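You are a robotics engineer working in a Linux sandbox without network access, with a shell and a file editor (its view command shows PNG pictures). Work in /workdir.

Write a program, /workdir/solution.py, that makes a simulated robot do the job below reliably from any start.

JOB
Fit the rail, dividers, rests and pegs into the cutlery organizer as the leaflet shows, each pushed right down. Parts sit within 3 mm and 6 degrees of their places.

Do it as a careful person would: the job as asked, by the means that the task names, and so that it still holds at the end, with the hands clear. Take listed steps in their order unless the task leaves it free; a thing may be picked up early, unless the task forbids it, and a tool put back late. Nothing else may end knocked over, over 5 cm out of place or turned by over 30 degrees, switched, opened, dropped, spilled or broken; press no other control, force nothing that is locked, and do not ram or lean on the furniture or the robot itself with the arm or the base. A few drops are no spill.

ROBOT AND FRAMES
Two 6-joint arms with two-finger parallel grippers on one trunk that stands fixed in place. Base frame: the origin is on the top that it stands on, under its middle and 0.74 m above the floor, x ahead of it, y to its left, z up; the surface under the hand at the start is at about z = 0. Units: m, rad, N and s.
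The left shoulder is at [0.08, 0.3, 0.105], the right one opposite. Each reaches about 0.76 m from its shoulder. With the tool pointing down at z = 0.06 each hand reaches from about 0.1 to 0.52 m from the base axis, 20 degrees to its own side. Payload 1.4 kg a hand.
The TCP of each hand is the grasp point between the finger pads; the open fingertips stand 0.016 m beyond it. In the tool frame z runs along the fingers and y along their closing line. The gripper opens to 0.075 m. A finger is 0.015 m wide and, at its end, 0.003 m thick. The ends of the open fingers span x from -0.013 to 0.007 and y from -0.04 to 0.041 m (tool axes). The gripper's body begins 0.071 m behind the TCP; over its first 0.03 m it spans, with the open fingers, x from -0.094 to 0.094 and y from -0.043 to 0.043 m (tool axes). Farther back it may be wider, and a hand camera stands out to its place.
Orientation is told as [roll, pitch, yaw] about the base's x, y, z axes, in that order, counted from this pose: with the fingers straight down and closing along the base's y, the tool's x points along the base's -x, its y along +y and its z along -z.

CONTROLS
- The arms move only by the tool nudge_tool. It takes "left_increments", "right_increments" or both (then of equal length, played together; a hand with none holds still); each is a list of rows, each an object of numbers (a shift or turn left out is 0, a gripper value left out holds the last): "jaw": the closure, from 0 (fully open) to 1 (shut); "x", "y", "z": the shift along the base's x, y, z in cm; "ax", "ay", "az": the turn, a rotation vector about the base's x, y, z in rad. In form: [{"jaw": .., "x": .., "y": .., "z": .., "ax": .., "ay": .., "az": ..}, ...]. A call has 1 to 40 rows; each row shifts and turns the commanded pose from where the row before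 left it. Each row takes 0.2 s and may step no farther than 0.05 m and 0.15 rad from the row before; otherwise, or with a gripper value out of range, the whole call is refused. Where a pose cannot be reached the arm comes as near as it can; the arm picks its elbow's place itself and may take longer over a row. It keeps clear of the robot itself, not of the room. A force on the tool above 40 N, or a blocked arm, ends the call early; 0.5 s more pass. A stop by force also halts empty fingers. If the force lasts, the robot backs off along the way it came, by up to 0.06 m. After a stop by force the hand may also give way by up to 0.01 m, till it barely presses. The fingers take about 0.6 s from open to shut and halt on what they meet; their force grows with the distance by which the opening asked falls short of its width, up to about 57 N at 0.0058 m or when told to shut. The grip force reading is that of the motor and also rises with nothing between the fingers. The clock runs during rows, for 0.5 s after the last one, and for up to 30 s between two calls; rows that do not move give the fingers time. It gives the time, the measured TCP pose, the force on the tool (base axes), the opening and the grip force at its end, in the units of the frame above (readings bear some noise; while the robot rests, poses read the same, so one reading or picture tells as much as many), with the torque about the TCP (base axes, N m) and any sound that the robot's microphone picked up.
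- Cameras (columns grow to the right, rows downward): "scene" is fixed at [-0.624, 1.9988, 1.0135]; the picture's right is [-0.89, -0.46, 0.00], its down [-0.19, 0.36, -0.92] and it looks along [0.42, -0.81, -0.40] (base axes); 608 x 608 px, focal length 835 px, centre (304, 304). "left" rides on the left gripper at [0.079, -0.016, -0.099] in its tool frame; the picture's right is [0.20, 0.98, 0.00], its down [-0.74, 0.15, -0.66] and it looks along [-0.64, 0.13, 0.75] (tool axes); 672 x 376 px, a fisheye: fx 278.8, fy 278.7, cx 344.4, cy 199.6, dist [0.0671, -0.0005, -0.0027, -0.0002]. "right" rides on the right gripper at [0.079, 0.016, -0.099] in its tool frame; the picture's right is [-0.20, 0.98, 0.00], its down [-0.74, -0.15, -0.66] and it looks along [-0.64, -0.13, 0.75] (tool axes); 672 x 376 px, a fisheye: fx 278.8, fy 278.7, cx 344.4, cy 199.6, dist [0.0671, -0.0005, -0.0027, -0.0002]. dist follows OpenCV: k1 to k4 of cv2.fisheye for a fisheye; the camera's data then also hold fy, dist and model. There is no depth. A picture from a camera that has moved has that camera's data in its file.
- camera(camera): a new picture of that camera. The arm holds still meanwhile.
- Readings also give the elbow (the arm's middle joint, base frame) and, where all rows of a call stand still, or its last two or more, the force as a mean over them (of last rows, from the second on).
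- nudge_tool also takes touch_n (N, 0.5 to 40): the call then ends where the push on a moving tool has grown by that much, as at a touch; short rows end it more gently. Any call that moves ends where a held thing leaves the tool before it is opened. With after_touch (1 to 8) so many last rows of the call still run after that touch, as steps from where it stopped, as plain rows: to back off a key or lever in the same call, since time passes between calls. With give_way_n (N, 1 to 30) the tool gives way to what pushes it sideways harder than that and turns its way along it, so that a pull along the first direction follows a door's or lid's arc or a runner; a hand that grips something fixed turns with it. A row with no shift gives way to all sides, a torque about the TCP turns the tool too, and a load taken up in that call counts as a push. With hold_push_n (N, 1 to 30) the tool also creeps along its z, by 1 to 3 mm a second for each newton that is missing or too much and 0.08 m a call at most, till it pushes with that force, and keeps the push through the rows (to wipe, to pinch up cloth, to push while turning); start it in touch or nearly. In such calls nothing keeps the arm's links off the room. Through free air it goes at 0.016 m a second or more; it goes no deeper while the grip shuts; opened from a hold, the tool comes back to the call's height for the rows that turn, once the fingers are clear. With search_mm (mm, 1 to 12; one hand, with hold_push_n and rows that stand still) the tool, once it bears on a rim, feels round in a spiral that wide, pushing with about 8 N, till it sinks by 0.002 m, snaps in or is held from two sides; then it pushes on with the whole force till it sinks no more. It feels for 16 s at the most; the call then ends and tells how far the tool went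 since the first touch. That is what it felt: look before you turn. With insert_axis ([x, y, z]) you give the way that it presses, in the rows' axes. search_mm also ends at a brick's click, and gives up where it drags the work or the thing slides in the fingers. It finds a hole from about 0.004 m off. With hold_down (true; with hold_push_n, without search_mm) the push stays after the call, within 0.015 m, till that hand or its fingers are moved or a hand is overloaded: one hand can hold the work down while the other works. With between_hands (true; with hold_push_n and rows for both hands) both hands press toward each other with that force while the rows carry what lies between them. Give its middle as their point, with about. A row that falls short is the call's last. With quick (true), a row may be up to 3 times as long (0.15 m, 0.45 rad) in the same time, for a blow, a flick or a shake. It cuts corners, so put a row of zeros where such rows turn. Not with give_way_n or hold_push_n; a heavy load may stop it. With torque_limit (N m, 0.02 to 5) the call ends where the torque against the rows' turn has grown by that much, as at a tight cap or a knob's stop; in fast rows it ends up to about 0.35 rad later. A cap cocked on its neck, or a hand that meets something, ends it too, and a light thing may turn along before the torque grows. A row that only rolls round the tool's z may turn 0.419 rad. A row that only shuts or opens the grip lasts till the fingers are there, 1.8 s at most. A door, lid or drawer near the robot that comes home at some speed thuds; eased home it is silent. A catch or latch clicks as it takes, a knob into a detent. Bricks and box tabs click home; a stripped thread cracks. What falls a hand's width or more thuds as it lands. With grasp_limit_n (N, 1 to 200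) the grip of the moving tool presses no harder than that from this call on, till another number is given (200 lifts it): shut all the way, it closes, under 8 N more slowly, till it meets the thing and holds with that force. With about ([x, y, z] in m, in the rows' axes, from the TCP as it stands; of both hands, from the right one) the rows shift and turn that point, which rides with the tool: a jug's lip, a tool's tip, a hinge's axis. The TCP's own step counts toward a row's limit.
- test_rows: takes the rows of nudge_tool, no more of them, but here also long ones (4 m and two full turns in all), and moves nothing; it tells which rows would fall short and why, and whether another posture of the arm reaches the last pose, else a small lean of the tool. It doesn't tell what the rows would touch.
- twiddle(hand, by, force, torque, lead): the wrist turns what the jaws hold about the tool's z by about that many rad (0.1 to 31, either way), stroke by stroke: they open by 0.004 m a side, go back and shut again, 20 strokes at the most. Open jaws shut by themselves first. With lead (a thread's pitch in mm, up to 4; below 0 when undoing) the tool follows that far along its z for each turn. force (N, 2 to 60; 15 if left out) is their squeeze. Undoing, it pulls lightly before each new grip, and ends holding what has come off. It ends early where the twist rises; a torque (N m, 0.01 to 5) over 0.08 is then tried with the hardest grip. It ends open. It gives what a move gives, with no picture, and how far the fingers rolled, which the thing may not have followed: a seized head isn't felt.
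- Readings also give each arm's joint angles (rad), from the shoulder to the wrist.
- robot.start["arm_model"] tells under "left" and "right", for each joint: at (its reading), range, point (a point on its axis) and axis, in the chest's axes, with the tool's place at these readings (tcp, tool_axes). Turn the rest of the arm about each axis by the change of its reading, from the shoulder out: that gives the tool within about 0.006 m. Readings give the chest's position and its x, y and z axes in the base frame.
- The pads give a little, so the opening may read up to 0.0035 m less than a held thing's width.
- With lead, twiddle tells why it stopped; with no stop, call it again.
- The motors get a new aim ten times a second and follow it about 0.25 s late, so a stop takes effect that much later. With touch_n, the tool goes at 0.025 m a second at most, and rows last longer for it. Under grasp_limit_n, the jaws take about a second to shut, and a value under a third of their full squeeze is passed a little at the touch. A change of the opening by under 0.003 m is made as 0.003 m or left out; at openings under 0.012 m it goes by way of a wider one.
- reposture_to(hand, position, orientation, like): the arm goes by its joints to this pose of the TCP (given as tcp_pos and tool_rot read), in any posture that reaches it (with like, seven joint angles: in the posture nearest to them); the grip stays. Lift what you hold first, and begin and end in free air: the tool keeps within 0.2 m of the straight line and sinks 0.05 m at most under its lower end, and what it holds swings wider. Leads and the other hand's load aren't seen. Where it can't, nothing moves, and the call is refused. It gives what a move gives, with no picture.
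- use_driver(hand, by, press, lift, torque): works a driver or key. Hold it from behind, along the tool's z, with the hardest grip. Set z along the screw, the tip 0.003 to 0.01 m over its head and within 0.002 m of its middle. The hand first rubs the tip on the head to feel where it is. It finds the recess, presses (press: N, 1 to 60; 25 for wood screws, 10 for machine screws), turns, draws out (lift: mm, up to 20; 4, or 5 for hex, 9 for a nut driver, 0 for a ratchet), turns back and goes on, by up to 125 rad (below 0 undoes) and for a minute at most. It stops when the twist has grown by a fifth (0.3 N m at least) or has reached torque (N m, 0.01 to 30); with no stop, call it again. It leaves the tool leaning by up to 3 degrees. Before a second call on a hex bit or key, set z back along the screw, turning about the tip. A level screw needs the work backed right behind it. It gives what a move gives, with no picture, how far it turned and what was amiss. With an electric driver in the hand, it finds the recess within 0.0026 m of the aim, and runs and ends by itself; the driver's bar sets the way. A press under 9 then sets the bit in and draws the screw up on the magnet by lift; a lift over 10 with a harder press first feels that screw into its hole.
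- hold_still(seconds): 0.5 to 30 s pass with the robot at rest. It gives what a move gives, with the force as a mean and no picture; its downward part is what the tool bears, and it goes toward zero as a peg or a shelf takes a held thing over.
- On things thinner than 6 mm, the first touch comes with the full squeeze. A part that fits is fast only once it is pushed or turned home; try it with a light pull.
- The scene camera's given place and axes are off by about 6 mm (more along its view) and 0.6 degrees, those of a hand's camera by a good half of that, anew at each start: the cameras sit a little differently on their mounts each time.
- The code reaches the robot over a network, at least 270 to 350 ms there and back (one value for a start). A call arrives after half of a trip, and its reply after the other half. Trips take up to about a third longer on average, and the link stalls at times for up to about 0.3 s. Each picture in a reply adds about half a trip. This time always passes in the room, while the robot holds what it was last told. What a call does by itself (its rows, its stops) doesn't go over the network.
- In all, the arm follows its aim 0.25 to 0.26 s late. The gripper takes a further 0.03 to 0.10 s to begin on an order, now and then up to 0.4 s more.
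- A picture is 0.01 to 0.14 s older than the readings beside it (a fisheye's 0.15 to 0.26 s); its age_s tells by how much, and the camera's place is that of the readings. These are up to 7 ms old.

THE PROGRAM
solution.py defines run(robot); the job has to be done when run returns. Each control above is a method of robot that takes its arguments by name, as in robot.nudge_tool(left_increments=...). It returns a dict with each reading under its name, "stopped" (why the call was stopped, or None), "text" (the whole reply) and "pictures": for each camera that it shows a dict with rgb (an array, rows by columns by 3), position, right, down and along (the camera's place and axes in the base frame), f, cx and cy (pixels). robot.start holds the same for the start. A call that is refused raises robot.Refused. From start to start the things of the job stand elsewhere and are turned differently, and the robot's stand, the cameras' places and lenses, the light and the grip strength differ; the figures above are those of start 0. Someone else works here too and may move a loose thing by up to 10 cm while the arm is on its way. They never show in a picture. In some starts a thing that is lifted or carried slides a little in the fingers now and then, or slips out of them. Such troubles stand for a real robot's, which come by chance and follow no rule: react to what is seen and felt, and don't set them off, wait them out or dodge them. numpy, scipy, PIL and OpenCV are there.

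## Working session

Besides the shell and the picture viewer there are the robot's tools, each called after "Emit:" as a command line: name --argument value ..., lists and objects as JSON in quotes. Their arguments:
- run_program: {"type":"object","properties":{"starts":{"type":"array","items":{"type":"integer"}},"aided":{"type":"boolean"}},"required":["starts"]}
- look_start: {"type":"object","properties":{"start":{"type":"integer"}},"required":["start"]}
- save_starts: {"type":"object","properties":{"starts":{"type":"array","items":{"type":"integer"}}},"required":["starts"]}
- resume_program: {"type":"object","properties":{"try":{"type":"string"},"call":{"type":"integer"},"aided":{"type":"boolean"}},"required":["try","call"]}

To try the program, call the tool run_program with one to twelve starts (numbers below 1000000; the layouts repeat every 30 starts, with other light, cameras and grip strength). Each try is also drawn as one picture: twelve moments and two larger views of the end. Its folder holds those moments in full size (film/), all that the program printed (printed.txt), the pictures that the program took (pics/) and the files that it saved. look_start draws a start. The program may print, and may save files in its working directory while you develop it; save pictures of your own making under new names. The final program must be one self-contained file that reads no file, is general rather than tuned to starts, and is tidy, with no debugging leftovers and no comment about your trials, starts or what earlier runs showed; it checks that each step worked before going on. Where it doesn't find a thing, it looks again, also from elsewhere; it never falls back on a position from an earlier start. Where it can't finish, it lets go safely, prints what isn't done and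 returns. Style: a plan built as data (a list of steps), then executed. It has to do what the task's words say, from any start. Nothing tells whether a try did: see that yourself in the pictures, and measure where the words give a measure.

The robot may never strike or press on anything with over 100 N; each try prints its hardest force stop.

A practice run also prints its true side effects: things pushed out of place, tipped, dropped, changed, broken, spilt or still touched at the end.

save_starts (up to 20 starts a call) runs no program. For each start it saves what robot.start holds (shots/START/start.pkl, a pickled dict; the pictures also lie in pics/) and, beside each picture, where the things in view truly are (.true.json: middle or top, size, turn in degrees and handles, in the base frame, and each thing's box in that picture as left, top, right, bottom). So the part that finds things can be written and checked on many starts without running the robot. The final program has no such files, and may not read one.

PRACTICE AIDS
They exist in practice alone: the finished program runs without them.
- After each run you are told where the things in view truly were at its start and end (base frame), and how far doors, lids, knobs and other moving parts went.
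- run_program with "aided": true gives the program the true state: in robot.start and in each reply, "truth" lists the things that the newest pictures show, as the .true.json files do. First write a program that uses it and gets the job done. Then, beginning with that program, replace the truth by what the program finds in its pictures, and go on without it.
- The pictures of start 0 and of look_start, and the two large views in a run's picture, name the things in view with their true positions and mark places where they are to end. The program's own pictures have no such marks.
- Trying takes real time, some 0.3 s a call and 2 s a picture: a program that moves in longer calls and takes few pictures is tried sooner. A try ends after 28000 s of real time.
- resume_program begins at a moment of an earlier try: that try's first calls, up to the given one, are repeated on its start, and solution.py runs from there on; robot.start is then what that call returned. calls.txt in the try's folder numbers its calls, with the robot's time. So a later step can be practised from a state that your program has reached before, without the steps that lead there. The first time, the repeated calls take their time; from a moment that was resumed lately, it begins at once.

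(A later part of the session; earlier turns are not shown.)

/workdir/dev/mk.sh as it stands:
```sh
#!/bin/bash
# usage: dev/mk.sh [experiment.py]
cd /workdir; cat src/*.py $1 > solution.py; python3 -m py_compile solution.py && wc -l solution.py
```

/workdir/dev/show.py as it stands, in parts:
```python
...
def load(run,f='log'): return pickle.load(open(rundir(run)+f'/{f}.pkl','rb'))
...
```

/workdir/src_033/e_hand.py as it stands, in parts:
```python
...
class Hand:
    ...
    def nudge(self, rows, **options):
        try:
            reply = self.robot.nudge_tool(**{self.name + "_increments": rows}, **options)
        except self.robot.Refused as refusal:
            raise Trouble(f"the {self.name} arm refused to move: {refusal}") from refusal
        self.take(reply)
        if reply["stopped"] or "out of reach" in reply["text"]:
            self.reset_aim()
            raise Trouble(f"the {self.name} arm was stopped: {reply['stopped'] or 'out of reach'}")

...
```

Emit:
run_program --starts '[100,101,102,103,104,105,106,107,108,109,110,111]'

```text
start 100: the program ran to its end; ended at 1939 s after 707 calls; force stops 0; side effects: none; picture: runs/033_start100/film.png
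truly, at the start (base frame, m): cutlery organizer middle [0.309, 0.089, 0.03], turned 76.0 degrees; cross rail middle [0.36, 0.48, 0.028], turned 0.0 degrees; long divider middle [0.305, 0.44, 0.028], turned 0.0 degrees; long divider middle [0.305, 0.4, 0.028], turned 0.0 degrees; long divider middle [0.305, 0.36, 0.028], turned 0.0 degrees; short divider middle [0.393, -0.185, 0.028], turned 0.0 degrees; short divider middle [0.393, -0.255, 0.028], turned 0.0 degrees; dish peg middle [0.26, -0.165, 0.043], turned -90.0 degrees; dish peg middle [0.26, -0.22, 0.043], turned -90.0 degrees; dish peg middle [0.26, -0.275, 0.043], turned -90.0 degrees; dish peg middle [0.315, -0.165, 0.043], turned -90.0 degrees; dish peg middle [0.315, -0.22, 0.043], turned -90.0 degrees; dish peg middle [0.315, -0.275, 0.043], turned -90.0 degrees; cutlery rest middle [0.013, -0.12, 0.02], turned 58.0 degrees; cutlery rest middle [0.2, -0.22, 0.025], turned -90.0 degrees; cutlery rest middle [0.273, -0.368, 0.02], turned 46.0 degrees
truly, at the end (base frame, m): cutlery organizer middle [0.309, 0.089, 0.03], turned 76.0 degrees; cross rail middle [0.249, 0.105, 0.037], turned 76.0 degrees; long divider middle [0.279, -0.029, 0.037], turned 166.0 degrees; long divider middle [0.293, 0.026, 0.037], turned 166.0 degrees; long divider middle [0.308, 0.083, 0.037], turned 165.0 degrees; short divider middle [0.238, 0.165, 0.037], turned 165.0 degrees; short divider middle [0.253, 0.225, 0.037], turned 166.0 degrees; dish peg middle [0.292, 0.163, 0.043], turned -15.0 degrees; dish peg middle [0.355, 0.236, 0.043], turned -105.0 degrees; dish peg middle [0.399, 0.226, 0.043], turned -89.0 degrees; dish peg middle [0.302, 0.205, 0.043], turned -59.0 degrees; dish peg middle [0.366, 0.098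, 0.043], turned -59.0 degrees; dish peg middle [0.323, 0.109, 0.043], turned -44.0 degrees; cutlery rest middle [0.291, 0.058, 0.025], turned 75.0 degrees; cutlery rest middle [0.261, -0.056, 0.025], turned -105.0 degrees; cutlery rest middle [0.276, 0.002, 0.025], turned 75.0 degrees
All parts are fitted.

start 101: the program ran to its end; ended at 2015 s after 732 calls; force stops 0; side effects: none; picture: runs/033_start101/film.png
truly, at the start (base frame, m): cutlery organizer middle [0.275, 0.243, 0.03], turned -91.0 degrees; cross rail middle [0.31, 0.63, 0.028], turned 0.0 degrees; long divider middle [0.255, 0.59, 0.028], turned 0.0 degrees; long divider middle [0.255, 0.55, 0.028], turned 0.0 degrees; long divider middle [0.255, 0.51, 0.028], turned 0.0 degrees; short divider middle [0.343, -0.035, 0.028], turned 0.0 degrees; short divider middle [0.343, -0.105, 0.028], turned 0.0 degrees; dish peg middle [0.21, -0.015, 0.043], turned -90.0 degrees; dish peg middle [0.21, -0.07, 0.043], turned -90.0 degrees; dish peg middle [0.265, -0.015, 0.043], turned -90.0 degrees; dish peg middle [0.265, -0.07, 0.043], turned -90.0 degrees; dish peg middle [0.265, -0.125, 0.043], turned -90.0 degrees; cutlery rest middle [-0.033, 0.113, 0.02], turned 119.0 degrees; cutlery rest middle [0.053, -0.101, 0.02], turned 137.0 degrees; leaflet middle [0.55, 0.29, 0.133], turned -89.0 degrees
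truly, at the end (base frame, m): cutlery organizer middle [0.275, 0.243, 0.03], turned -91.0 degrees; cross rail middle [0.337, 0.241, 0.037], turned -91.0 degrees; long divider middle [0.276, 0.248, 0.037], turned -1.0 degrees; long divider middle [0.276, 0.306, 0.037], turned -1.0 degrees; long divider middle [0.278, 0.365, 0.037], turned -1.0 degrees; short divider middle [0.361, 0.184, 0.037], turned -1.0 degrees; short divider middle [0.36, 0.123, 0.037], turned -1.0 degrees; dish peg middle [0.309, 0.175, 0.043], turned -1.0 degrees; dish peg middle [0.267, 0.22, 0.043], turned -90.0 degrees; dish peg middle [0.222, 0.221, 0.043], turned -90.0 degrees; dish peg middle [0.308, 0.131, 0.043], turned -1.0 degrees; dish peg middle [0.264, 0.089, 0.043], turned -61.0 degrees; dish peg middle [0.22, 0.09, 0.043], turned -47.0 degrees; cutlery rest middle [0.289, 0.395, 0.025], turned -91.0 degrees; cutlery rest middle [0.286, 0.278, 0.025], turned 89.0 degrees; cutlery rest middle [0.287, 0.335, 0.025], turned -91.0 degrees
All parts are fitted.

start 102: the program ran to its end; ended at 2181 s after 762 calls; force stops 0; side effects: none; picture: runs/033_start102/film.png
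truly, at the start (base frame, m): cutlery organizer middle [0.316, 0.219, 0.03], turned -85.0 degrees; cross rail middle [0.36, 0.58, 0.028], turned 0.0 degrees; long divider middle [0.305, 0.54, 0.028], turned 0.0 degrees; long divider middle [0.305, 0.5, 0.028], turned 0.0 degrees; long divider middle [0.305, 0.46, 0.028], turned 0.0 degrees; short divider middle [0.393, -0.085, 0.028], turned 0.0 degrees; short divider middle [0.393, -0.155, 0.028], turned 0.0 degrees; dish peg middle [0.26, -0.065, 0.043], turned -90.0 degrees; dish peg middle [0.26, -0.12, 0.043], turned -90.0 degrees; dish peg middle [0.26, -0.175, 0.043], turned -90.0 degrees; dish peg middle [0.315, -0.065, 0.043], turned -90.0 degrees; dish peg middle [0.315, -0.12, 0.043], turned -90.0 degrees; dish peg middle [0.315, -0.175, 0.043], turned -90.0 degrees; cutlery rest middle [0.196, -0.004, 0.009], turned -20.0 degrees; cutlery rest middle [0.163, -0.103, 0.02], turned 83.0 degrees; cutlery rest middle [0.277, -0.266, 0.02], turned 160.0 degrees
truly, at the end (base frame, m): cutlery organizer middle [0.316, 0.219, 0.03], turned -85.0 degrees; cross rail middle [0.379, 0.224, 0.037], turned -85.0 degrees; long divider middle [0.317, 0.225, 0.037], turned 5.0 degrees; long divider middle [0.312, 0.283, 0.037], turned 5.0 degrees; long divider middle [0.306, 0.341, 0.037], turned 5.0 degrees; short divider middle [0.414, 0.109, 0.037], turned 5.0 degrees; dish peg middle [0.357, 0.155, 0.043], turned 5.0 degrees; dish peg middle [0.31, 0.196, 0.043], turned -100.0 degrees; dish peg middle [0.26, -0.175, 0.043], turned -90.0 degrees; dish peg middle [0.361, 0.111, 0.043], turned -9.0 degrees; dish peg middle [0.382, -0.01, 0.009], turned 117.0 degrees; dish peg middle [0.315, -0.175, 0.043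], turned -90.0 degrees
Stopped, because peg 4: it takes too many moves.
Not done: peg 4, peg 5, peg 6

start 103: the program ran to its end; ended at 1872 s after 701 calls; force stops 0; side effects: none; picture: runs/033_start103/film.png
truly, at the start (base frame, m): cutlery organizer middle [0.307, 0.194, 0.03], turned -85.0 degrees; cross rail middle [0.36, 0.58, 0.028], turned 0.0 degrees; long divider middle [0.305, 0.54, 0.028], turned 0.0 degrees; long divider middle [0.305, 0.5, 0.028], turned 0.0 degrees; long divider middle [0.305, 0.46, 0.028], turned 0.0 degrees; short divider middle [0.393, -0.085, 0.028], turned 0.0 degrees; short divider middle [0.393, -0.155, 0.028], turned 0.0 degrees; dish peg middle [0.26, -0.065, 0.043], turned -90.0 degrees; dish peg middle [0.26, -0.12, 0.043], turned -90.0 degrees; dish peg middle [0.26, -0.175, 0.043], turned -90.0 degrees; dish peg middle [0.315, -0.065, 0.043], turned -90.0 degrees; dish peg middle [0.315, -0.12, 0.043], turned -90.0 degrees; dish peg middle [0.315, -0.175, 0.043], turned -90.0 degrees; cutlery rest middle [0.071, 0.058, 0.02], turned -13.0 degrees; cutlery rest middle [0.2, -0.12, 0.025], turned -90.0 degrees; cutlery rest middle [0.244, -0.235, 0.02], turned -117.0 degrees
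truly, at the end (base frame, m): cutlery organizer middle [0.307, 0.194, 0.03], turned -85.0 degrees; cross rail middle [0.369, 0.199, 0.037], turned -85.0 degrees; long divider middle [0.306, 0.199, 0.037], turned 5.0 degrees; long divider middle [0.302, 0.257, 0.037], turned 4.0 degrees; long divider middle [0.297, 0.316, 0.037], turned 5.0 degrees; short divider middle [0.399, 0.144, 0.037], turned 5.0 degrees; short divider middle [0.404, 0.083, 0.037], turned 4.0 degrees; dish peg middle [0.348, 0.13, 0.043], turned 5.0 degrees; dish peg middle [0.301, 0.17, 0.043], turned -100.0 degrees; dish peg middle [0.257, 0.167, 0.043], turned -85.0 degrees; dish peg middle [0.351, 0.086, 0.043], turned -9.0 degrees; dish peg middle [0.311, 0.039, 0.043], turned -55.0 degrees; dish peg middle [0.267, 0.036, 0.043], turned -26.0 degrees; cutlery rest middle [0.31, 0.287, 0.025], turned 94.0 degrees; cutlery rest middle [0.305, 0.346, 0.025], turned 95.0 degrees; cutlery rest middle [0.314, 0.229, 0.025], turned -85.0 degrees
All parts are fitted.

start 104: the program ran to its end; ended at 1912 s after 720 calls; force stops 0; side effects: none; picture: runs/033_start104/film.png
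truly, at the start (base frame, m): cutlery organizer middle [0.271, -0.185, 0.03], turned -93.0 degrees; cross rail middle [0.36, 0.18, 0.028], turned 0.0 degrees; long divider middle [0.305, 0.14, 0.028], turned 0.0 degrees; long divider middle [0.305, 0.1, 0.028], turned 0.0 degrees; long divider middle [0.305, 0.06, 0.028], turned 0.0 degrees; short divider middle [0.393, -0.485, 0.028], turned 0.0 degrees; short divider middle [0.393, -0.555, 0.028], turned 0.0 degrees; dish peg middle [0.26, -0.465, 0.043], turned -90.0 degrees; dish peg middle [0.26, -0.52, 0.043], turned -90.0 degrees; dish peg middle [0.26, -0.575, 0.043], turned -90.0 degrees; dish peg middle [0.315, -0.465, 0.043], turned -90.0 degrees; dish peg middle [0.315, -0.52, 0.043], turned -90.0 degrees; dish peg middle [0.315, -0.575, 0.043], turned -90.0 degrees; cutlery rest middle [0.068, -0.422, 0.02], turned 7.0 degrees; cutlery rest middle [0.052, -0.565, 0.02], turned 105.0 degrees; cutlery rest middle [0.269, -0.667, 0.02], turned -124.0 degrees
truly, at the end (base frame, m): cutlery organizer middle [0.271, -0.185, 0.03], turned -93.0 degrees; cross rail middle [0.333, -0.189, 0.037], turned -93.0 degrees; long divider middle [0.279, -0.064, 0.037], turned -4.0 degrees; long divider middle [0.272, -0.179, 0.037], turned -3.0 degrees; long divider middle [0.275, -0.122, 0.037], turned -3.0 degrees; short divider middle [0.356, -0.247, 0.037], turned -3.0 degrees; short divider middle [0.352, -0.309, 0.037], turned -3.0 degrees; dish peg middle [0.261, -0.207, 0.043], turned 87.0 degrees; dish peg middle [0.254, -0.339, 0.043], turned -18.0 degrees; dish peg middle [0.3, -0.298, 0.043], turned -32.0 degrees; dish peg middle [0.303, -0.254, 0.043], turned -65.0 degrees; dish peg middle [0.21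, -0.336, 0.043], turned 12.0 degrees; dish peg middle [0.217, -0.205, 0.043], turned 56.0 degrees; cutlery rest middle [0.283, -0.151, 0.025], turned 87.0 degrees; cutlery rest middle [0.29, -0.034, 0.025], turned -94.0 degrees; cutlery rest middle [0.287, -0.093, 0.025], turned 86.0 degrees
All parts are fitted.

start 105: the program ran to its end; ended at 1718 s after 625 calls; force stops 0; side effects: none; picture: runs/033_start105/film.png
truly, at the start (base frame, m): cutlery organizer middle [0.315, 0.315, 0.03], turned 97.0 degrees; cross rail middle [0.36, 0.68, 0.028], turned 0.0 degrees; long divider middle [0.305, 0.64, 0.028], turned 0.0 degrees; long divider middle [0.305, 0.6, 0.028], turned 0.0 degrees; long divider middle [0.305, 0.56, 0.028], turned 0.0 degrees; short divider middle [0.393, 0.015, 0.028], turned 0.0 degrees; short divider middle [0.393, -0.055, 0.028], turned 0.0 degrees; dish peg middle [0.26, 0.035, 0.043], turned -90.0 degrees; dish peg middle [0.26, -0.02, 0.043], turned -90.0 degrees; dish peg middle [0.26, -0.075, 0.043], turned -90.0 degrees; dish peg middle [0.315, 0.035, 0.043], turned -90.0 degrees; dish peg middle [0.315, -0.02, 0.043], turned -90.0 degrees; dish peg middle [0.315, -0.075, 0.043], turned -90.0 degrees; cutlery rest middle [0.031, 0.112, 0.02], turned 151.0 degrees; cutlery rest middle [0.2, -0.02, 0.025], turned -90.0 degrees; cutlery rest middle [0.093, -0.016, 0.02], turned -5.0 degrees
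truly, at the end (base frame, m): cutlery organizer middle [0.315, 0.315, 0.03], turned 97.0 degrees; cross rail middle [0.254, 0.307, 0.037], turned 97.0 degrees; long divider middle [0.331, 0.194, 0.037], turned -173.0 degrees; long divider middle [0.324, 0.252, 0.037], turned -172.0 degrees; long divider middle [0.317, 0.309, 0.037], turned -172.0 degrees; short divider middle [0.214, 0.421, 0.037], turned -172.0 degrees; short divider middle [0.221, 0.36, 0.037], turned -172.0 degrees; dish peg middle [0.272, 0.377, 0.043], turned 8.0 degrees; dish peg middle [0.321, 0.339, 0.043], turned 82.0 degrees; dish peg middle [0.364, 0.344, 0.043], turned 83.0 degrees; dish peg middle [0.266, 0.421, 0.043], turned 8.0 degrees; dish peg middle [0.304, 0.47, 0.043], turned 98.0 degrees; dish peg middle [0.348, 0.475, 0.043], turned 66.0 degrees; cutlery rest middle [0.31, 0.28, 0.025], turned 97.0 degrees; cutlery rest middle [0.325, 0.163, 0.025], turned -82.0 degrees; cutlery rest middle [0.318, 0.222, 0.025], turned 98.0 degrees
All parts are fitted.

start 106: the program ran to its end; ended at 1121 s after 456 calls; force stops 0; side effects: none; picture: runs/033_start106/film.png
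truly, at the start (base frame, m): cutlery organizer middle [0.267, 0.205, 0.03], turned -92.0 degrees; cross rail middle [0.36, 0.58, 0.028], turned 0.0 degrees; long divider middle [0.305, 0.54, 0.028], turned 0.0 degrees; long divider middle [0.305, 0.5, 0.028], turned 0.0 degrees; long divider middle [0.305, 0.46, 0.028], turned 0.0 degrees; short divider middle [0.393, -0.085, 0.028], turned 0.0 degrees; short divider middle [0.393, -0.155, 0.028], turned 0.0 degrees; dish peg middle [0.26, -0.065, 0.043], turned -90.0 degrees; dish peg middle [0.26, -0.12, 0.043], turned -90.0 degrees; dish peg middle [0.26, -0.175, 0.043], turned -90.0 degrees; dish peg middle [0.315, -0.065, 0.043], turned -90.0 degrees; dish peg middle [0.315, -0.12, 0.043], turned -90.0 degrees; dish peg middle [0.315, -0.175, 0.043], turned -90.0 degrees; cutlery rest middle [0.2, -0.06, 0.025], turned -90.0 degrees; cutlery rest middle [0.149, -0.136, 0.02], turned 162.0 degrees; cutlery rest middle [0.08, -0.146, 0.02], turned -22.0 degrees
truly, at the end (base frame, m): cutlery organizer middle [0.267, 0.205, 0.03], turned -92.0 degrees; cross rail middle [0.329, 0.203, 0.037], turned -92.0 degrees; long divider middle [0.267, 0.211, 0.037], turned -2.0 degrees; long divider middle [0.268, 0.27, 0.037], turned -2.0 degrees; long divider middle [0.27, 0.328, 0.037], turned -2.0 degrees; short divider middle [0.353, 0.147, 0.037], turned -2.0 degrees; short divider middle [0.351, 0.085, 0.037], turned -2.0 degrees; dish peg middle [0.26, -0.065, 0.043], turned -90.0 degrees; dish peg middle [0.26, -0.12, 0.043], turned -90.0 degrees; dish peg middle [0.26, -0.175, 0.043], turned -90.0 degrees; dish peg middle [0.315, -0.12, 0.043], turned -90.0 degrees; dish peg middle [0.315, -0.175, 0.043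], turned -90.0 degrees; cutlery rest middle [0.281, 0.358, 0.025], turned 88.0 degrees; cutlery rest middle [0.28, 0.298, 0.025], turned 87.0 degrees; cutlery rest middle [0.08, -0.146, 0.02], turned -22.0 degrees
Stopped, because rest 3: the left arm was stopped: out of reach.
Not done: rest 3, peg 1, peg 2, peg 3, peg 4, peg 5, peg 6

start 107: the program ran to its end; ended at 1803 s after 679 calls; force stops 0; side effects: none; picture: runs/033_start107/film.png
truly, at the start (base frame, m): cutlery organizer middle [0.344, 0.195, 0.03], turned -94.0 degrees; cross rail middle [0.36, 0.58, 0.028], turned 0.0 degrees; long divider middle [0.305, 0.54, 0.028], turned 0.0 degrees; long divider middle [0.305, 0.5, 0.028], turned 0.0 degrees; long divider middle [0.305, 0.46, 0.028], turned 0.0 degrees; short divider middle [0.393, -0.085, 0.028], turned 0.0 degrees; short divider middle [0.393, -0.155, 0.028], turned 0.0 degrees; dish peg middle [0.26, -0.065, 0.043], turned -90.0 degrees; dish peg middle [0.26, -0.12, 0.043], turned -90.0 degrees; dish peg middle [0.26, -0.175, 0.043], turned -90.0 degrees; dish peg middle [0.315, -0.065, 0.043], turned -90.0 degrees; dish peg middle [0.315, -0.12, 0.043], turned -90.0 degrees; dish peg middle [0.315, -0.175, 0.043], turned -90.0 degrees; cutlery rest middle [0.161, -0.059, 0.02], turned 137.0 degrees; cutlery rest middle [0.148, -0.149, 0.02], turned 165.0 degrees; cutlery rest middle [0.261, -0.323, 0.02], turned -80.0 degrees
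truly, at the end (base frame, m): cutlery organizer middle [0.344, 0.195, 0.03], turned -94.0 degrees; cross rail middle [0.406, 0.19, 0.037], turned -94.0 degrees; long divider middle [0.345, 0.2, 0.037], turned -4.0 degrees; long divider middle [0.349, 0.258, 0.037], turned -4.0 degrees; long divider middle [0.353, 0.317, 0.037], turned -4.0 degrees; short divider middle [0.428, 0.133, 0.037], turned -3.0 degrees; short divider middle [0.424, 0.071, 0.037], turned -3.0 degrees; dish peg middle [0.375, 0.125, 0.043], turned -3.0 degrees; dish peg middle [0.334, 0.172, 0.043], turned -108.0 degrees; dish peg middle [0.29, 0.176, 0.043], turned -93.0 degrees; dish peg middle [0.372, 0.081, 0.043], turned -33.0 degrees; dish peg middle [0.325, 0.042, 0.043], turned -64.0 degrees; dish peg middle [0.281, 0.044, 0.043], turned -37.0 degrees; cutlery rest middle [0.357, 0.229, 0.025], turned 86.0 degrees; cutlery rest middle [0.365, 0.346, 0.025], turned -94.0 degrees; cutlery rest middle [0.361, 0.286, 0.025], turned -94.0 degrees
All parts are fitted.

start 108: the program ran to its end; ended at 2031 s after 742 calls; force stops 0; side effects: none; picture: runs/033_start108/film.png
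truly, at the start (base frame, m): cutlery organizer middle [0.325, 0.003, 0.03], turned -86.0 degrees; cross rail middle [0.36, 0.38, 0.028], turned 0.0 degrees; long divider middle [0.305, 0.34, 0.028], turned 0.0 degrees; long divider middle [0.305, 0.3, 0.028], turned 0.0 degrees; long divider middle [0.305, 0.26, 0.028], turned 0.0 degrees; short divider middle [0.393, -0.285, 0.028], turned 0.0 degrees; short divider middle [0.393, -0.355, 0.028], turned 0.0 degrees; dish peg middle [0.26, -0.265, 0.043], turned -90.0 degrees; dish peg middle [0.26, -0.32, 0.043], turned -90.0 degrees; dish peg middle [0.26, -0.375, 0.043], turned -90.0 degrees; dish peg middle [0.315, -0.265, 0.043], turned -90.0 degrees; dish peg middle [0.315, -0.32, 0.043], turned -90.0 degrees; dish peg middle [0.315, -0.375, 0.043], turned -90.0 degrees; cutlery rest middle [0.004, -0.121, 0.02], turned 80.0 degrees; cutlery rest middle [0.193, -0.48, 0.02], turned -177.0 degrees; leaflet middle [0.601, -0.016, 0.133], turned -90.0 degrees
truly, at the end (base frame, m): cutlery organizer middle [0.325, 0.003, 0.03], turned -86.0 degrees; cross rail middle [0.387, 0.007, 0.037], turned -86.0 degrees; long divider middle [0.32, 0.066, 0.037], turned 4.0 degrees; long divider middle [0.324, 0.008, 0.037], turned 4.0 degrees; long divider middle [0.317, 0.124, 0.037], turned 4.0 degrees; short divider middle [0.416, -0.047, 0.037], turned 5.0 degrees; short divider middle [0.42, -0.109, 0.037], turned 4.0 degrees; dish peg middle [0.285, -0.286, 0.024], turned -114.0 degrees; dish peg middle [0.275, -0.023, 0.043], turned -10.0 degrees; dish peg middle [0.327, -0.152, 0.043], turned 63.0 degrees; dish peg middle [0.368, -0.105, 0.043], turned -72.0 degrees; cutlery rest middle [0.329, 0.096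, 0.025], turned 93.0 degrees; cutlery rest middle [0.333, 0.038, 0.025], turned -86.0 degrees; cutlery rest middle [0.325, 0.156, 0.025], turned -86.0 degrees
Stopped, because peg 6: it takes too many moves.
Not done: peg 6

start 109: the program ran to its end; ended at 1585 s after 585 calls; force stops 0; side effects: none; picture: runs/033_start109/film.png
truly, at the start (base frame, m): cutlery organizer middle [0.291, 0.159, 0.03], turned -95.0 degrees; cross rail middle [0.36, 0.53, 0.028], turned 0.0 degrees; long divider middle [0.305, 0.49, 0.028], turned 0.0 degrees; long divider middle [0.305, 0.45, 0.028], turned 0.0 degrees; long divider middle [0.305, 0.41, 0.028], turned 0.0 degrees; short divider middle [0.393, -0.135, 0.028], turned 0.0 degrees; short divider middle [0.393, -0.205, 0.028], turned 0.0 degrees; dish peg middle [0.26, -0.115, 0.043], turned -90.0 degrees; dish peg middle [0.26, -0.17, 0.043], turned -90.0 degrees; dish peg middle [0.26, -0.225, 0.043], turned -90.0 degrees; dish peg middle [0.315, -0.115, 0.043], turned -90.0 degrees; dish peg middle [0.315, -0.17, 0.043], turned -90.0 degrees; dish peg middle [0.315, -0.225, 0.043], turned -90.0 degrees; cutlery rest middle [0.2, -0.11, 0.025], turned -90.0 degrees; cutlery rest middle [0.077, -0.059, 0.02], turned -124.0 degrees; cutlery rest middle [0.238, -0.337, 0.02], turned -153.0 degrees
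truly, at the end (base frame, m): cutlery organizer middle [0.291, 0.159, 0.03], turned -95.0 degrees; cross rail middle [0.354, 0.153, 0.037], turned -95.0 degrees; long divider middle [0.292, 0.165, 0.037], turned -5.0 degrees; long divider middle [0.302, 0.28, 0.037], turned -5.0 degrees; long divider middle [0.298, 0.222, 0.037], turned -5.0 degrees; short divider middle [0.369, 0.034, 0.037], turned -5.0 degrees; short divider middle [0.374, 0.095, 0.037], turned -5.0 degrees; dish peg middle [0.321, 0.089, 0.043], turned -4.0 degrees; dish peg middle [0.281, 0.137, 0.043], turned -109.0 degrees; dish peg middle [0.226, 0.01, 0.043], turned -19.0 degrees; dish peg middle [0.317, 0.046, 0.043], turned -155.0 degrees; dish peg middle [0.27, 0.006, 0.043], turned -64.0 degrees; dish peg middle [0.237, 0.141, 0.043], turned -20.0 degrees; cutlery rest middle [0.314, 0.31, 0.025], turned 85.0 degrees; cutlery rest middle [0.309, 0.251, 0.025], turned -95.0 degrees; cutlery rest middle [0.305, 0.193, 0.025], turned -95.0 degrees
All parts are fitted.

start 110: the program ran to its end; ended at 1497 s after 579 calls; force stops 0; side effects: none; picture: runs/033_start110/film.png
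truly, at the start (base frame, m): cutlery organizer middle [0.337, 0.3, 0.03], turned -94.0 degrees; cross rail middle [0.36, 0.68, 0.028], turned 0.0 degrees; long divider middle [0.305, 0.64, 0.028], turned 0.0 degrees; long divider middle [0.305, 0.6, 0.028], turned 0.0 degrees; long divider middle [0.305, 0.56, 0.028], turned 0.0 degrees; short divider middle [0.393, 0.015, 0.028], turned 0.0 degrees; short divider middle [0.393, -0.055, 0.028], turned 0.0 degrees; dish peg middle [0.26, 0.035, 0.043], turned -90.0 degrees; dish peg middle [0.26, -0.02, 0.043], turned -90.0 degrees; dish peg middle [0.26, -0.075, 0.043], turned -90.0 degrees; dish peg middle [0.315, 0.035, 0.043], turned -90.0 degrees; dish peg middle [0.315, -0.02, 0.043], turned -90.0 degrees; dish peg middle [0.315, -0.075, 0.043], turned -90.0 degrees; cutlery rest middle [0.009, 0.121, 0.02], turned -34.0 degrees; cutlery rest middle [0.2, -0.02, 0.025], turned -90.0 degrees; cutlery rest middle [0.104, -0.037, 0.02], turned -59.0 degrees
truly, at the end (base frame, m): cutlery organizer middle [0.337, 0.3, 0.03], turned -94.0 degrees; cross rail middle [0.399, 0.296, 0.037], turned -94.0 degrees; long divider middle [0.338, 0.306, 0.037], turned -4.0 degrees; long divider middle [0.342, 0.363, 0.037], turned -4.0 degrees; long divider middle [0.345, 0.422, 0.037], turned -4.0 degrees; short divider middle [0.421, 0.239, 0.037], turned -4.0 degrees; short divider middle [0.417, 0.176, 0.037], turned -4.0 degrees; dish peg middle [0.368, 0.231, 0.043], turned -3.0 degrees; dish peg middle [0.327, 0.278, 0.043], turned -78.0 degrees; dish peg middle [0.283, 0.281, 0.043], turned -78.0 degrees; dish peg middle [0.365, 0.188, 0.043], turned -4.0 degrees; dish peg middle [0.318, 0.147, 0.043],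 turned -94.0 degrees; dish peg middle [0.274, 0.149, 0.043], turned -125.0 degrees; cutlery rest middle [0.349, 0.335, 0.025], turned 86.0 degrees; cutlery rest middle [0.357, 0.451, 0.025], turned 86.0 degrees; cutlery rest middle [0.353, 0.392, 0.025], turned 84.0 degrees
All parts are fitted.

start 111: the program ran to its end; ended at 2212 s after 788 calls; force stops 0; side effects: none; picture: runs/033_start111/film.png
truly, at the start (base frame, m): cutlery organizer middle [0.294, 0.119, 0.03], turned -102.0 degrees; cross rail middle [0.36, 0.48, 0.028], turned 0.0 degrees; long divider middle [0.305, 0.44, 0.028], turned 0.0 degrees; long divider middle [0.305, 0.4, 0.028], turned 0.0 degrees; long divider middle [0.305, 0.36, 0.028], turned 0.0 degrees; short divider middle [0.393, -0.185, 0.028], turned 0.0 degrees; short divider middle [0.393, -0.255, 0.028], turned 0.0 degrees; dish peg middle [0.26, -0.165, 0.043], turned -90.0 degrees; dish peg middle [0.26, -0.22, 0.043], turned -90.0 degrees; dish peg middle [0.26, -0.275, 0.043], turned -90.0 degrees; dish peg middle [0.315, -0.165, 0.043], turned -90.0 degrees; dish peg middle [0.315, -0.22, 0.043], turned -90.0 degrees; dish peg middle [0.315, -0.275, 0.043], turned -90.0 degrees; cutlery rest middle [0.036, -0.08, 0.02], turned 38.0 degrees; cutlery rest middle [0.119, -0.132, 0.02], turned -177.0 degrees; cutlery rest middle [0.239, -0.4, 0.02], turned 174.0 degrees
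truly, at the end (base frame, m): cutlery organizer middle [0.294, 0.119, 0.03], turned -102.0 degrees; cross rail middle [0.355, 0.106, 0.037], turned -102.0 degrees; long divider middle [0.32, 0.238, 0.037], turned -12.0 degrees; long divider middle [0.308, 0.181, 0.037], turned -12.0 degrees; long divider middle [0.296, 0.124, 0.037], turned -12.0 degrees; short divider middle [0.355, -0.014, 0.037], turned -12.0 degrees; short divider middle [0.369, 0.046, 0.037], turned -12.0 degrees; dish peg middle [0.254, -0.031, 0.043], turned -72.0 degrees; dish peg middle [0.239, 0.108, 0.043], turned -72.0 degrees; dish peg middle [0.212, -0.022, 0.043], turned -11.0 degrees; dish peg middle [0.282, 0.099, 0.043], turned -27.0 degrees; dish peg middle [0.306, 0.004, 0.043], turned -116.0 degrees; dish peg middle [0.316, 0.046, 0.043], turned -101.0 degrees; cutlery rest middle [0.312, 0.15, 0.025], turned 78.0 degrees; cutlery rest middle [0.336, 0.265, 0.025], turned -102.0 degrees; cutlery rest middle [0.324, 0.208, 0.025], turned -102.0 degrees
All parts are fitted.
```

View /workdir/runs/033_start106/film.png

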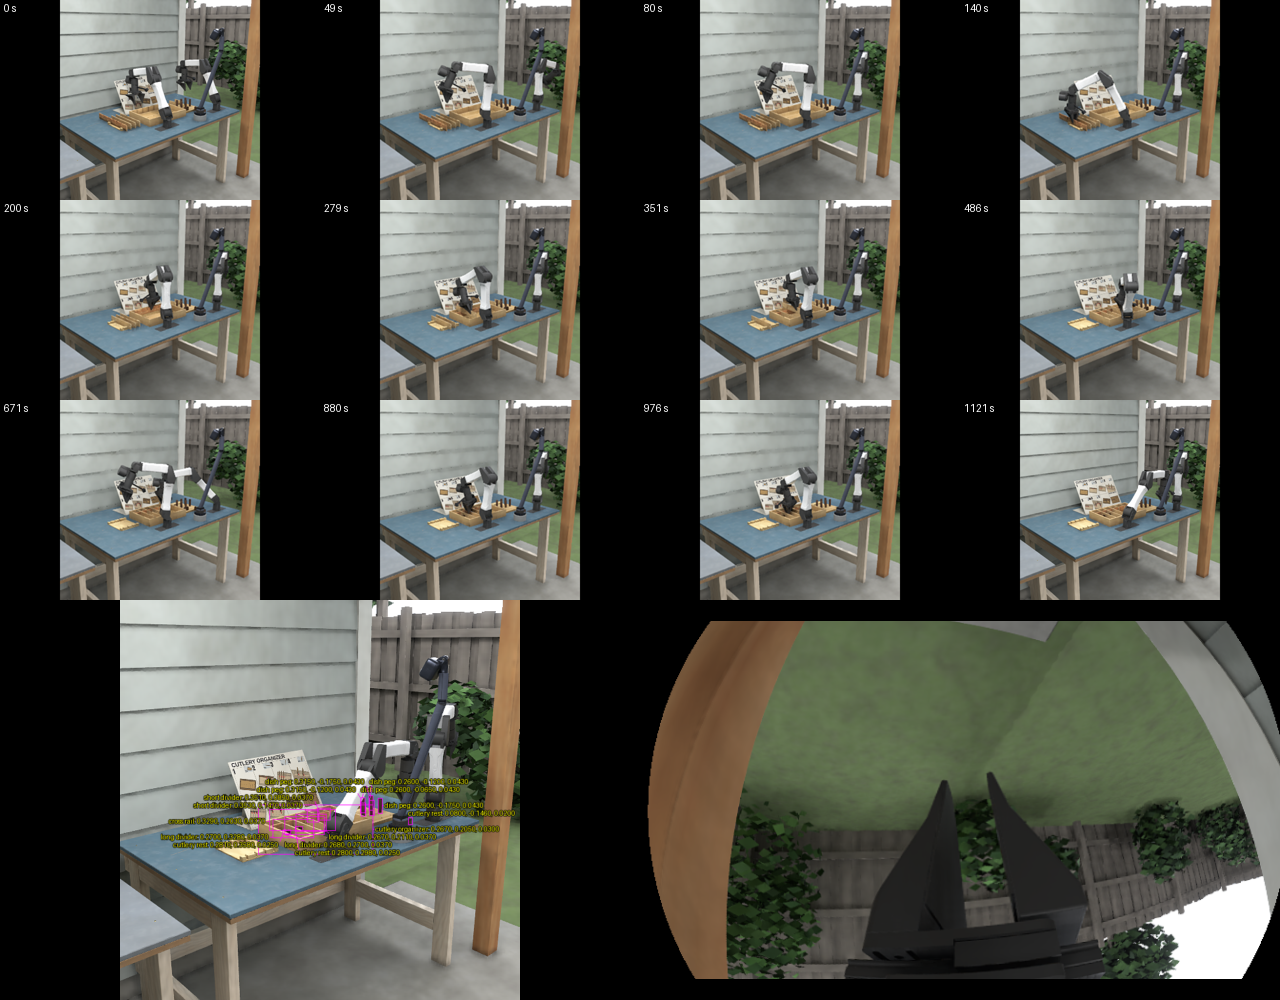

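```bash
cd /workdir; tail -75 runs/033_start106/calls.txt | tr '\n' ';' | sed 's/nudge_tool/n/g; s/ s / /g'; echo; ls runs/033_start106/pics | tail -6; cut -c1-300 runs/033_start106/calls.txt | grep -v "s nudge_tool$" | grep -v "s camera$" | head
```

```text
382 984.3 n;383 984.7 camera;384 990.5 n;385 990.8 camera;386 993.9 n;387 994.2 camera;388 997.3 n;389 999.9 n;390 1002.6 n;391 1005.2 n;392 1007.9 n;393 1010.5 n;394 1013.2 n;395 1015.9 n;396 1018.5 n;397 1021.1 n;398 1023.8 n;399 1026.4 n;400 1029.1 n;401 1031.8 n;402 1034.4 n;403 1034.8 camera;404 1037.9 n;405 1040.5 n;406 1043.2 n;407 1045.8 n;408 1048.5 n;409 1051.1 n;410 1053.7 n;411 1056.4 n;412 1059.0 n;413 1059.4 camera;414 1061.2 n;415 1062.5 n;416 1065.7 n;417 1066.0 camera;418 1075.9 n;419 1076.3 camera;420 1079.9 n;421 1082.0 n;422 1084.2 n;423 1085.9 n;424 1087.0 n;425 1088.0 n;426 1089.0 n;427 1090.1 n;428 1091.1 n;429 1092.2 n;430 1093.2 n;431 1094.3 n;432 1095.3 n;433 1096.3 n;434 1097.4 n;435 1098.4 n;436 1099.4 n;437 1100.5 n;438 1101.5 n;439 1102.5 n;440 1103.7 n;441 1104.7 n;442 1105.8 n;443 1106.8 n;444 1107.8 n;445 1108.9 n;446 1109.9 n;447 1111.0 n;448 1112.0 n;449 1113.0 n;450 1114.1 n;451 1115.1 n;452 1116.2 n;453 1117.3 n;454 1118.3 n;455 1119.4 n;456 1120.4 n;
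465_left.json
465_left.png
469_left.json
469_left.png
471_left.json
471_left.png
```

```bash
cd /workdir && cat > solution.py <<'EOF'
import numpy as np
def show(r):
    print([l[:260] for l in r['text'].split('\n') if not l.startswith(('right_','chest','left_moment','left_grasp','right joints'))])
def run(robot):
    show(robot.start)
EOF
```

```text
(no output)
```

Emit:
resume_program --try "033_start106" --call 423

```text
start 106: the program ran to its end; ended at 1086 s after 0 calls; force stops 0; side effects: none; picture: runs/034_start106/film.png
truly, at the start (base frame, m): cutlery organizer middle [0.267, 0.205, 0.03], turned -92.0 degrees; cross rail middle [0.36, 0.58, 0.028], turned 0.0 degrees; long divider middle [0.305, 0.54, 0.028], turned 0.0 degrees; long divider middle [0.305, 0.5, 0.028], turned 0.0 degrees; long divider middle [0.305, 0.46, 0.028], turned 0.0 degrees; short divider middle [0.393, -0.085, 0.028], turned 0.0 degrees; short divider middle [0.393, -0.155, 0.028], turned 0.0 degrees; dish peg middle [0.26, -0.065, 0.043], turned -90.0 degrees; dish peg middle [0.26, -0.12, 0.043], turned -90.0 degrees; dish peg middle [0.26, -0.175, 0.043], turned -90.0 degrees; dish peg middle [0.315, -0.065, 0.043], turned -90.0 degrees; dish peg middle [0.315, -0.12, 0.043], turned -90.0 degrees; dish peg middle [0.315, -0.175, 0.043], turned -90.0 degrees; cutlery rest middle [0.2, -0.06, 0.025], turned -90.0 degrees; cutlery rest middle [0.149, -0.136, 0.02], turned 162.0 degrees; cutlery rest middle [0.08, -0.146, 0.02], turned -22.0 degrees
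truly, at the end (base frame, m): cutlery organizer middle [0.267, 0.205, 0.03], turned -92.0 degrees; cross rail middle [0.329, 0.203, 0.037], turned -92.0 degrees; long divider middle [0.267, 0.211, 0.037], turned -2.0 degrees; long divider middle [0.268, 0.27, 0.037], turned -2.0 degrees; long divider middle [0.27, 0.328, 0.037], turned -2.0 degrees; short divider middle [0.353, 0.147, 0.037], turned -2.0 degrees; short divider middle [0.351, 0.085, 0.037], turned -2.0 degrees; dish peg middle [0.26, -0.065, 0.043], turned -90.0 degrees; dish peg middle [0.26, -0.12, 0.043], turned -90.0 degrees; dish peg middle [0.26, -0.175, 0.043], turned -90.0 degrees; dish peg middle [0.315, -0.12, 0.043], turned -90.0 degrees; dish peg middle [0.315, -0.175, 0.043], turned -90.0 degrees; cutlery rest middle [0.281, 0.358, 0.025], turned 88.0 degrees; cutlery rest middle [0.28, 0.298, 0.025], turned 87.0 degrees; cutlery rest middle [0.08, -0.146, 0.02], turned -22.0 degrees
['time: 1085.9', 'left_tcp_pos: [0.0602, -0.1606, 0.1042]', 'left_tool_rot: [-0.087, -0.08, -0.374]', 'left_ft_force: [-0.8, 5.2, -1.8]', 'left_gripper_width: 0.0314', 'left_joint angles: [1.497, 0.773, 0.0, 0.829, 1.426, 1.604, 1.117]', 'left_elbow: [0.075, 0.0961, 0.294]', 'left hand out of reach, approached as far as the arm can: row 4 (row 4: the arm would meet the other arm; short by 0.004 m and 0.0 rad)', "left joints allow a turn about the tool's z of: [0.0, -0.873]"]
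```

```bash
cd /workdir && dev/mk.sh dev/trace.py
```

```text
2345 solution.py
```

Emit:
run_program --starts '[106,102,108]' --aided true

```text
start 106: the program ran to its end; ended at 972 s after 379 calls; force stops 0; side effects: none; picture: runs/035_start106/film.png
truly, at the start (base frame, m): cutlery organizer middle [0.267, 0.205, 0.03], turned -92.0 degrees; cross rail middle [0.36, 0.58, 0.028], turned 0.0 degrees; long divider middle [0.305, 0.54, 0.028], turned 0.0 degrees; long divider middle [0.305, 0.5, 0.028], turned 0.0 degrees; long divider middle [0.305, 0.46, 0.028], turned 0.0 degrees; short divider middle [0.393, -0.085, 0.028], turned 0.0 degrees; short divider middle [0.393, -0.155, 0.028], turned 0.0 degrees; dish peg middle [0.26, -0.065, 0.043], turned -90.0 degrees; dish peg middle [0.26, -0.12, 0.043], turned -90.0 degrees; dish peg middle [0.26, -0.175, 0.043], turned -90.0 degrees; dish peg middle [0.315, -0.065, 0.043], turned -90.0 degrees; dish peg middle [0.315, -0.12, 0.043], turned -90.0 degrees; dish peg middle [0.315, -0.175, 0.043], turned -90.0 degrees; cutlery rest middle [0.2, -0.06, 0.025], turned -90.0 degrees; cutlery rest middle [0.149, -0.136, 0.02], turned 162.0 degrees; cutlery rest middle [0.08, -0.146, 0.02], turned -22.0 degrees
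truly, at the end (base frame, m): cutlery organizer middle [0.267, 0.205, 0.03], turned -92.0 degrees; cross rail middle [0.329, 0.203, 0.037], turned -92.0 degrees; long divider middle [0.268, 0.211, 0.037], turned -2.0 degrees; long divider middle [0.268, 0.269, 0.037], turned -2.0 degrees; long divider middle [0.27, 0.327, 0.037], turned -2.0 degrees; short divider middle [0.353, 0.147, 0.037], turned -2.0 degrees; short divider middle [0.351, 0.085, 0.037], turned -2.0 degrees; dish peg middle [0.26, -0.065, 0.043], turned -90.0 degrees; dish peg middle [0.26, -0.12, 0.043], turned -90.0 degrees; dish peg middle [0.26, -0.175, 0.043], turned -90.0 degrees; dish peg middle [0.315, -0.12, 0.043], turned -90.0 degrees; dish peg middle [0.315, -0.175, 0.043], turned -90.0 degrees; cutlery rest middle [0.282, 0.358, 0.025], turned 89.0 degrees; cutlery rest middle [0.28, 0.298, 0.025], turned 88.0 degrees; cutlery rest middle [0.08, -0.146, 0.02], turned -22.0 degrees
JUDGE BAD rest 3(58,0,0) peg 1(203,0,0) peg 2(159,0,0) peg 3(248,0,0) n7 [1.3 1. ]
CRASH RuntimeError('development limit')
cpu 49 pictures 81 troubles 10 jams 1

start 102: the program ran to its end; ended at 1890 s after 709 calls; force stops 0; side effects: none; picture: runs/035_start102/film.png
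truly, at the start (base frame, m): cutlery organizer middle [0.316, 0.219, 0.03], turned -85.0 degrees; cross rail middle [0.36, 0.58, 0.028], turned 0.0 degrees; long divider middle [0.305, 0.54, 0.028], turned 0.0 degrees; long divider middle [0.305, 0.5, 0.028], turned 0.0 degrees; long divider middle [0.305, 0.46, 0.028], turned 0.0 degrees; short divider middle [0.393, -0.085, 0.028], turned 0.0 degrees; short divider middle [0.393, -0.155, 0.028], turned 0.0 degrees; dish peg middle [0.26, -0.065, 0.043], turned -90.0 degrees; dish peg middle [0.26, -0.12, 0.043], turned -90.0 degrees; dish peg middle [0.26, -0.175, 0.043], turned -90.0 degrees; dish peg middle [0.315, -0.065, 0.043], turned -90.0 degrees; dish peg middle [0.315, -0.12, 0.043], turned -90.0 degrees; dish peg middle [0.315, -0.175, 0.043], turned -90.0 degrees; cutlery rest middle [0.196, -0.004, 0.009], turned -20.0 degrees; cutlery rest middle [0.163, -0.103, 0.02], turned 83.0 degrees; cutlery rest middle [0.277, -0.266, 0.02], turned 160.0 degrees
truly, at the end (base frame, m): cutlery organizer middle [0.316, 0.219, 0.03], turned -85.0 degrees; cross rail middle [0.379, 0.224, 0.037], turned -85.0 degrees; long divider middle [0.317, 0.225, 0.037], turned 4.0 degrees; long divider middle [0.312, 0.283, 0.037], turned 5.0 degrees; long divider middle [0.307, 0.341, 0.037], turned 5.0 degrees; short divider middle [0.409, 0.17, 0.037], turned 5.0 degrees; short divider middle [0.414, 0.108, 0.037], turned 5.0 degrees; dish peg middle [0.357, 0.156, 0.043], turned 5.0 degrees; dish peg middle [0.31, 0.196, 0.043], turned -100.0 degrees; dish peg middle [0.266, 0.192, 0.043], turned -85.0 degrees; dish peg middle [0.36, 0.111, 0.043], turned -24.0 degrees; dish peg middle [0.32, 0.065, 0.043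], turned -71.0 degrees; dish peg middle [0.276, 0.061, 0.043], turned -27.0 degrees; cutlery rest middle [0.324, 0.255, 0.025], turned -85.0 degrees; cutlery rest middle [0.319, 0.312, 0.025], turned -85.0 degrees
All parts are fitted.
JUDGE OK [2.3 1. ]
cpu 92 pictures 168 troubles 0 jams 2

start 108: the program ran to its end; ended at 1623 s after 612 calls; force stops 0; side effects: none; picture: runs/035_start108/film.png
truly, at the start (base frame, m): cutlery organizer middle [0.325, 0.003, 0.03], turned -86.0 degrees; cross rail middle [0.36, 0.38, 0.028], turned 0.0 degrees; long divider middle [0.305, 0.34, 0.028], turned 0.0 degrees; long divider middle [0.305, 0.3, 0.028], turned 0.0 degrees; long divider middle [0.305, 0.26, 0.028], turned 0.0 degrees; short divider middle [0.393, -0.285, 0.028], turned 0.0 degrees; short divider middle [0.393, -0.355, 0.028], turned 0.0 degrees; dish peg middle [0.26, -0.265, 0.043], turned -90.0 degrees; dish peg middle [0.26, -0.32, 0.043], turned -90.0 degrees; dish peg middle [0.26, -0.375, 0.043], turned -90.0 degrees; dish peg middle [0.315, -0.265, 0.043], turned -90.0 degrees; dish peg middle [0.315, -0.32, 0.043], turned -90.0 degrees; dish peg middle [0.315, -0.375, 0.043], turned -90.0 degrees; cutlery rest middle [0.004, -0.121, 0.02], turned 80.0 degrees; cutlery rest middle [0.193, -0.48, 0.02], turned -177.0 degrees; leaflet middle [0.601, -0.016, 0.133], turned -90.0 degrees
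truly, at the end (base frame, m): cutlery organizer middle [0.325, 0.003, 0.03], turned -86.0 degrees; cross rail middle [0.386, 0.007, 0.037], turned -86.0 degrees; long divider middle [0.32, 0.066, 0.037], turned 4.0 degrees; long divider middle [0.325, 0.008, 0.037], turned 4.0 degrees; long divider middle [0.317, 0.124, 0.037], turned 4.0 degrees; short divider middle [0.416, -0.048, 0.037], turned 4.0 degrees; short divider middle [0.42, -0.109, 0.037], turned 4.0 degrees; dish peg middle [0.283, -0.155, 0.043], turned -26.0 degrees; dish peg middle [0.275, -0.023, 0.043], turned -11.0 degrees; dish peg middle [0.327, -0.152, 0.043], turned 63.0 degrees; dish peg middle [0.365, -0.061, 0.043], turned -57.0 degrees; dish peg middle [0.368, -0.105, 0.043], turned -72.0 degrees; dish peg middle [0.319, -0.02, 0.043], turned 18.0 degrees; cutlery rest middle [0.329, 0.096, 0.025], turned 94.0 degrees; cutlery rest middle [0.332, 0.038, 0.025], turned -86.0 degrees; cutlery rest middle [0.325, 0.155, 0.025], turned -86.0 degrees
All parts are fitted.
JUDGE OK [1.3 0. ]
cpu 76 pictures 143 troubles 0 jams 0
```

```bash
cd /workdir && grep -vE "^\[[^]]*\]    fit" runs/035_start106/trace.txt | grep -A22 "=== rest 3" | cut -c1-250; cd dev; python3 - <<'EOF'
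from show import *
M=load('035_106','moves')
for m in M[-15:-6]: print(m['call'],m['hand'],len(m['path']),m['before'],m['joints'],m['path'][0] if len(m['path']) else '')
EOF
```

```text
[363 t943 p79] fit =========== rest 3
[363 t943 p79] plan 
[363 t943 p79] pick rest left cost 13.8 at [  66.4 -144.1   10.1] tool [12. -0. 23.] tilt 0.10
[366 t956 p80] STOP/SOUND None ["left hand out of reach, approached as far as the arm can: row 13 (row 13: the arm would meet the robot's body; short by 0.009 m and 0.035 rad)", "left joints allow a turn about the tool's z of: [0.0, -0.873]"]
[366 t956 p80] TROUBLE in pick the left arm was stopped: out of reach
[366 t956 p80] back_off 
[369 t962 p80] STOP/SOUND None ['left hand out of reach, approached as far as the arm can: row 3 (row 3: the arm would meet the other arm; short by 0.004 m and 0.0 rad)', "left joints allow a turn about the tool's z of: [0.0, -0.873]"]
[369 t962 p80] TROUBLE in back_off the left arm was stopped: out of reach
[369 t962 p80] back_off 
[370 t963 p80] STOP/SOUND None ['left hand out of reach, approached as far as the arm can: row 1 (row 1: the arm would meet the other arm; short by 0.004 m and 0.0 rad)', "left joints allow a turn about the tool's z of: [0.0, -0.873]"]
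[370 t963 p80] TROUBLE in back_off the left arm was stopped: out of reach
[370 t963 p80] back_off 
[371 t964 p80] STOP/SOUND None ['left hand out of reach, approached as far as the arm can: row 1 (row 1: the arm would meet the other arm; short by 0.004 m and 0.0 rad)', "left joints allow a turn about the tool's z of: [0.0, -0.873]"]
[371 t964 p80] TROUBLE in back_off the left arm was stopped: out of reach
[371 t964 p80] back_off 
[372 t965 p80] STOP/SOUND None ['left hand out of reach, approached as far as the arm can: row 1 (row 1: the arm would meet the other arm; short by 0.004 m and 0.0 rad)', "left joints allow a turn about the tool's z of: [0.0, -0.873]"]
[372 t965 p80] TROUBLE in back_off the left arm was stopped: out of reach
[372 t965 p80] back_off 
[373 t966 p80] STOP/SOUND None ['left hand out of reach, approached as far as the arm can: row 1 (row 1: the arm would meet the other arm; short by 0.004 m and 0.0 rad)', "left joints allow a turn about the tool's z of: [0.0, -0.873]"]
[373 t966 p80] TROUBLE in back_off the left arm was stopped: out of reach
[373 t966 p80] back_off 
[374 t967 p80] STOP/SOUND None ['left hand out of reach, approached as far as the arm can: row 1 (row 1: the arm would meet the other arm; short by 0.004 m and 0.0 rad)', "left joints allow a turn about the tool's z of: [0.0, -0.873]"]
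[374 t967 p80] TROUBLE in back_off the left arm was stopped: out of reach
362 left 10 [ 0.077 -0.199  0.745 -0.576 -0.342 -1.686] [ 0.075 -0.236  0.611 -0.41  -0.342 -1.684] [ 0.08  -0.205  0.733 -0.557 -0.344 -1.687]
364 left 31 [ 0.075 -0.236  0.611 -0.41  -0.342 -1.684] [-1.513  0.744 -0.667 -0.197  0.045  1.133] [ 0.057 -0.221  0.587 -0.402 -0.34  -1.639]
366 left 17 [-1.513  0.744 -0.667 -0.197  0.045  1.133] [-1.518  0.726 -0.454 -0.388  0.047  1.138] [-1.512  0.741 -0.636 -0.216  0.034  1.128]
367 left 5 [-1.518  0.726 -0.454 -0.388  0.047  1.138] [-1.517  0.73  -0.54  -0.311  0.047  1.138] [-1.518  0.726 -0.469 -0.372  0.047  1.138]
368 left 5 [-1.517  0.73  -0.54  -0.311  0.047  1.138] [-1.517  0.738 -0.63  -0.227  0.047  1.136] [-1.517  0.728 -0.553 -0.291  0.047  1.137]
369 left 5 [-1.517  0.738 -0.63  -0.227  0.047  1.136] [-1.517  0.744 -0.672 -0.19   0.045  1.136] [-1.517  0.741 -0.654 -0.203  0.047  1.137]
370 left 5 [-1.517  0.744 -0.672 -0.19   0.045  1.136] [-1.517  0.744 -0.672 -0.19   0.045  1.136] [-1.517  0.748 -0.696 -0.17   0.045  1.136]
371 left 5 [-1.517  0.744 -0.672 -0.19   0.045  1.136] [-1.517  0.744 -0.672 -0.19   0.045  1.136] [-1.517  0.748 -0.696 -0.17   0.045  1.136]
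372 left 5 [-1.517  0.744 -0.672 -0.19   0.045  1.136] [-1.517  0.744 -0.672 -0.19   0.045  1.136] [-1.517  0.748 -0.696 -0.17   0.045  1.136]
```

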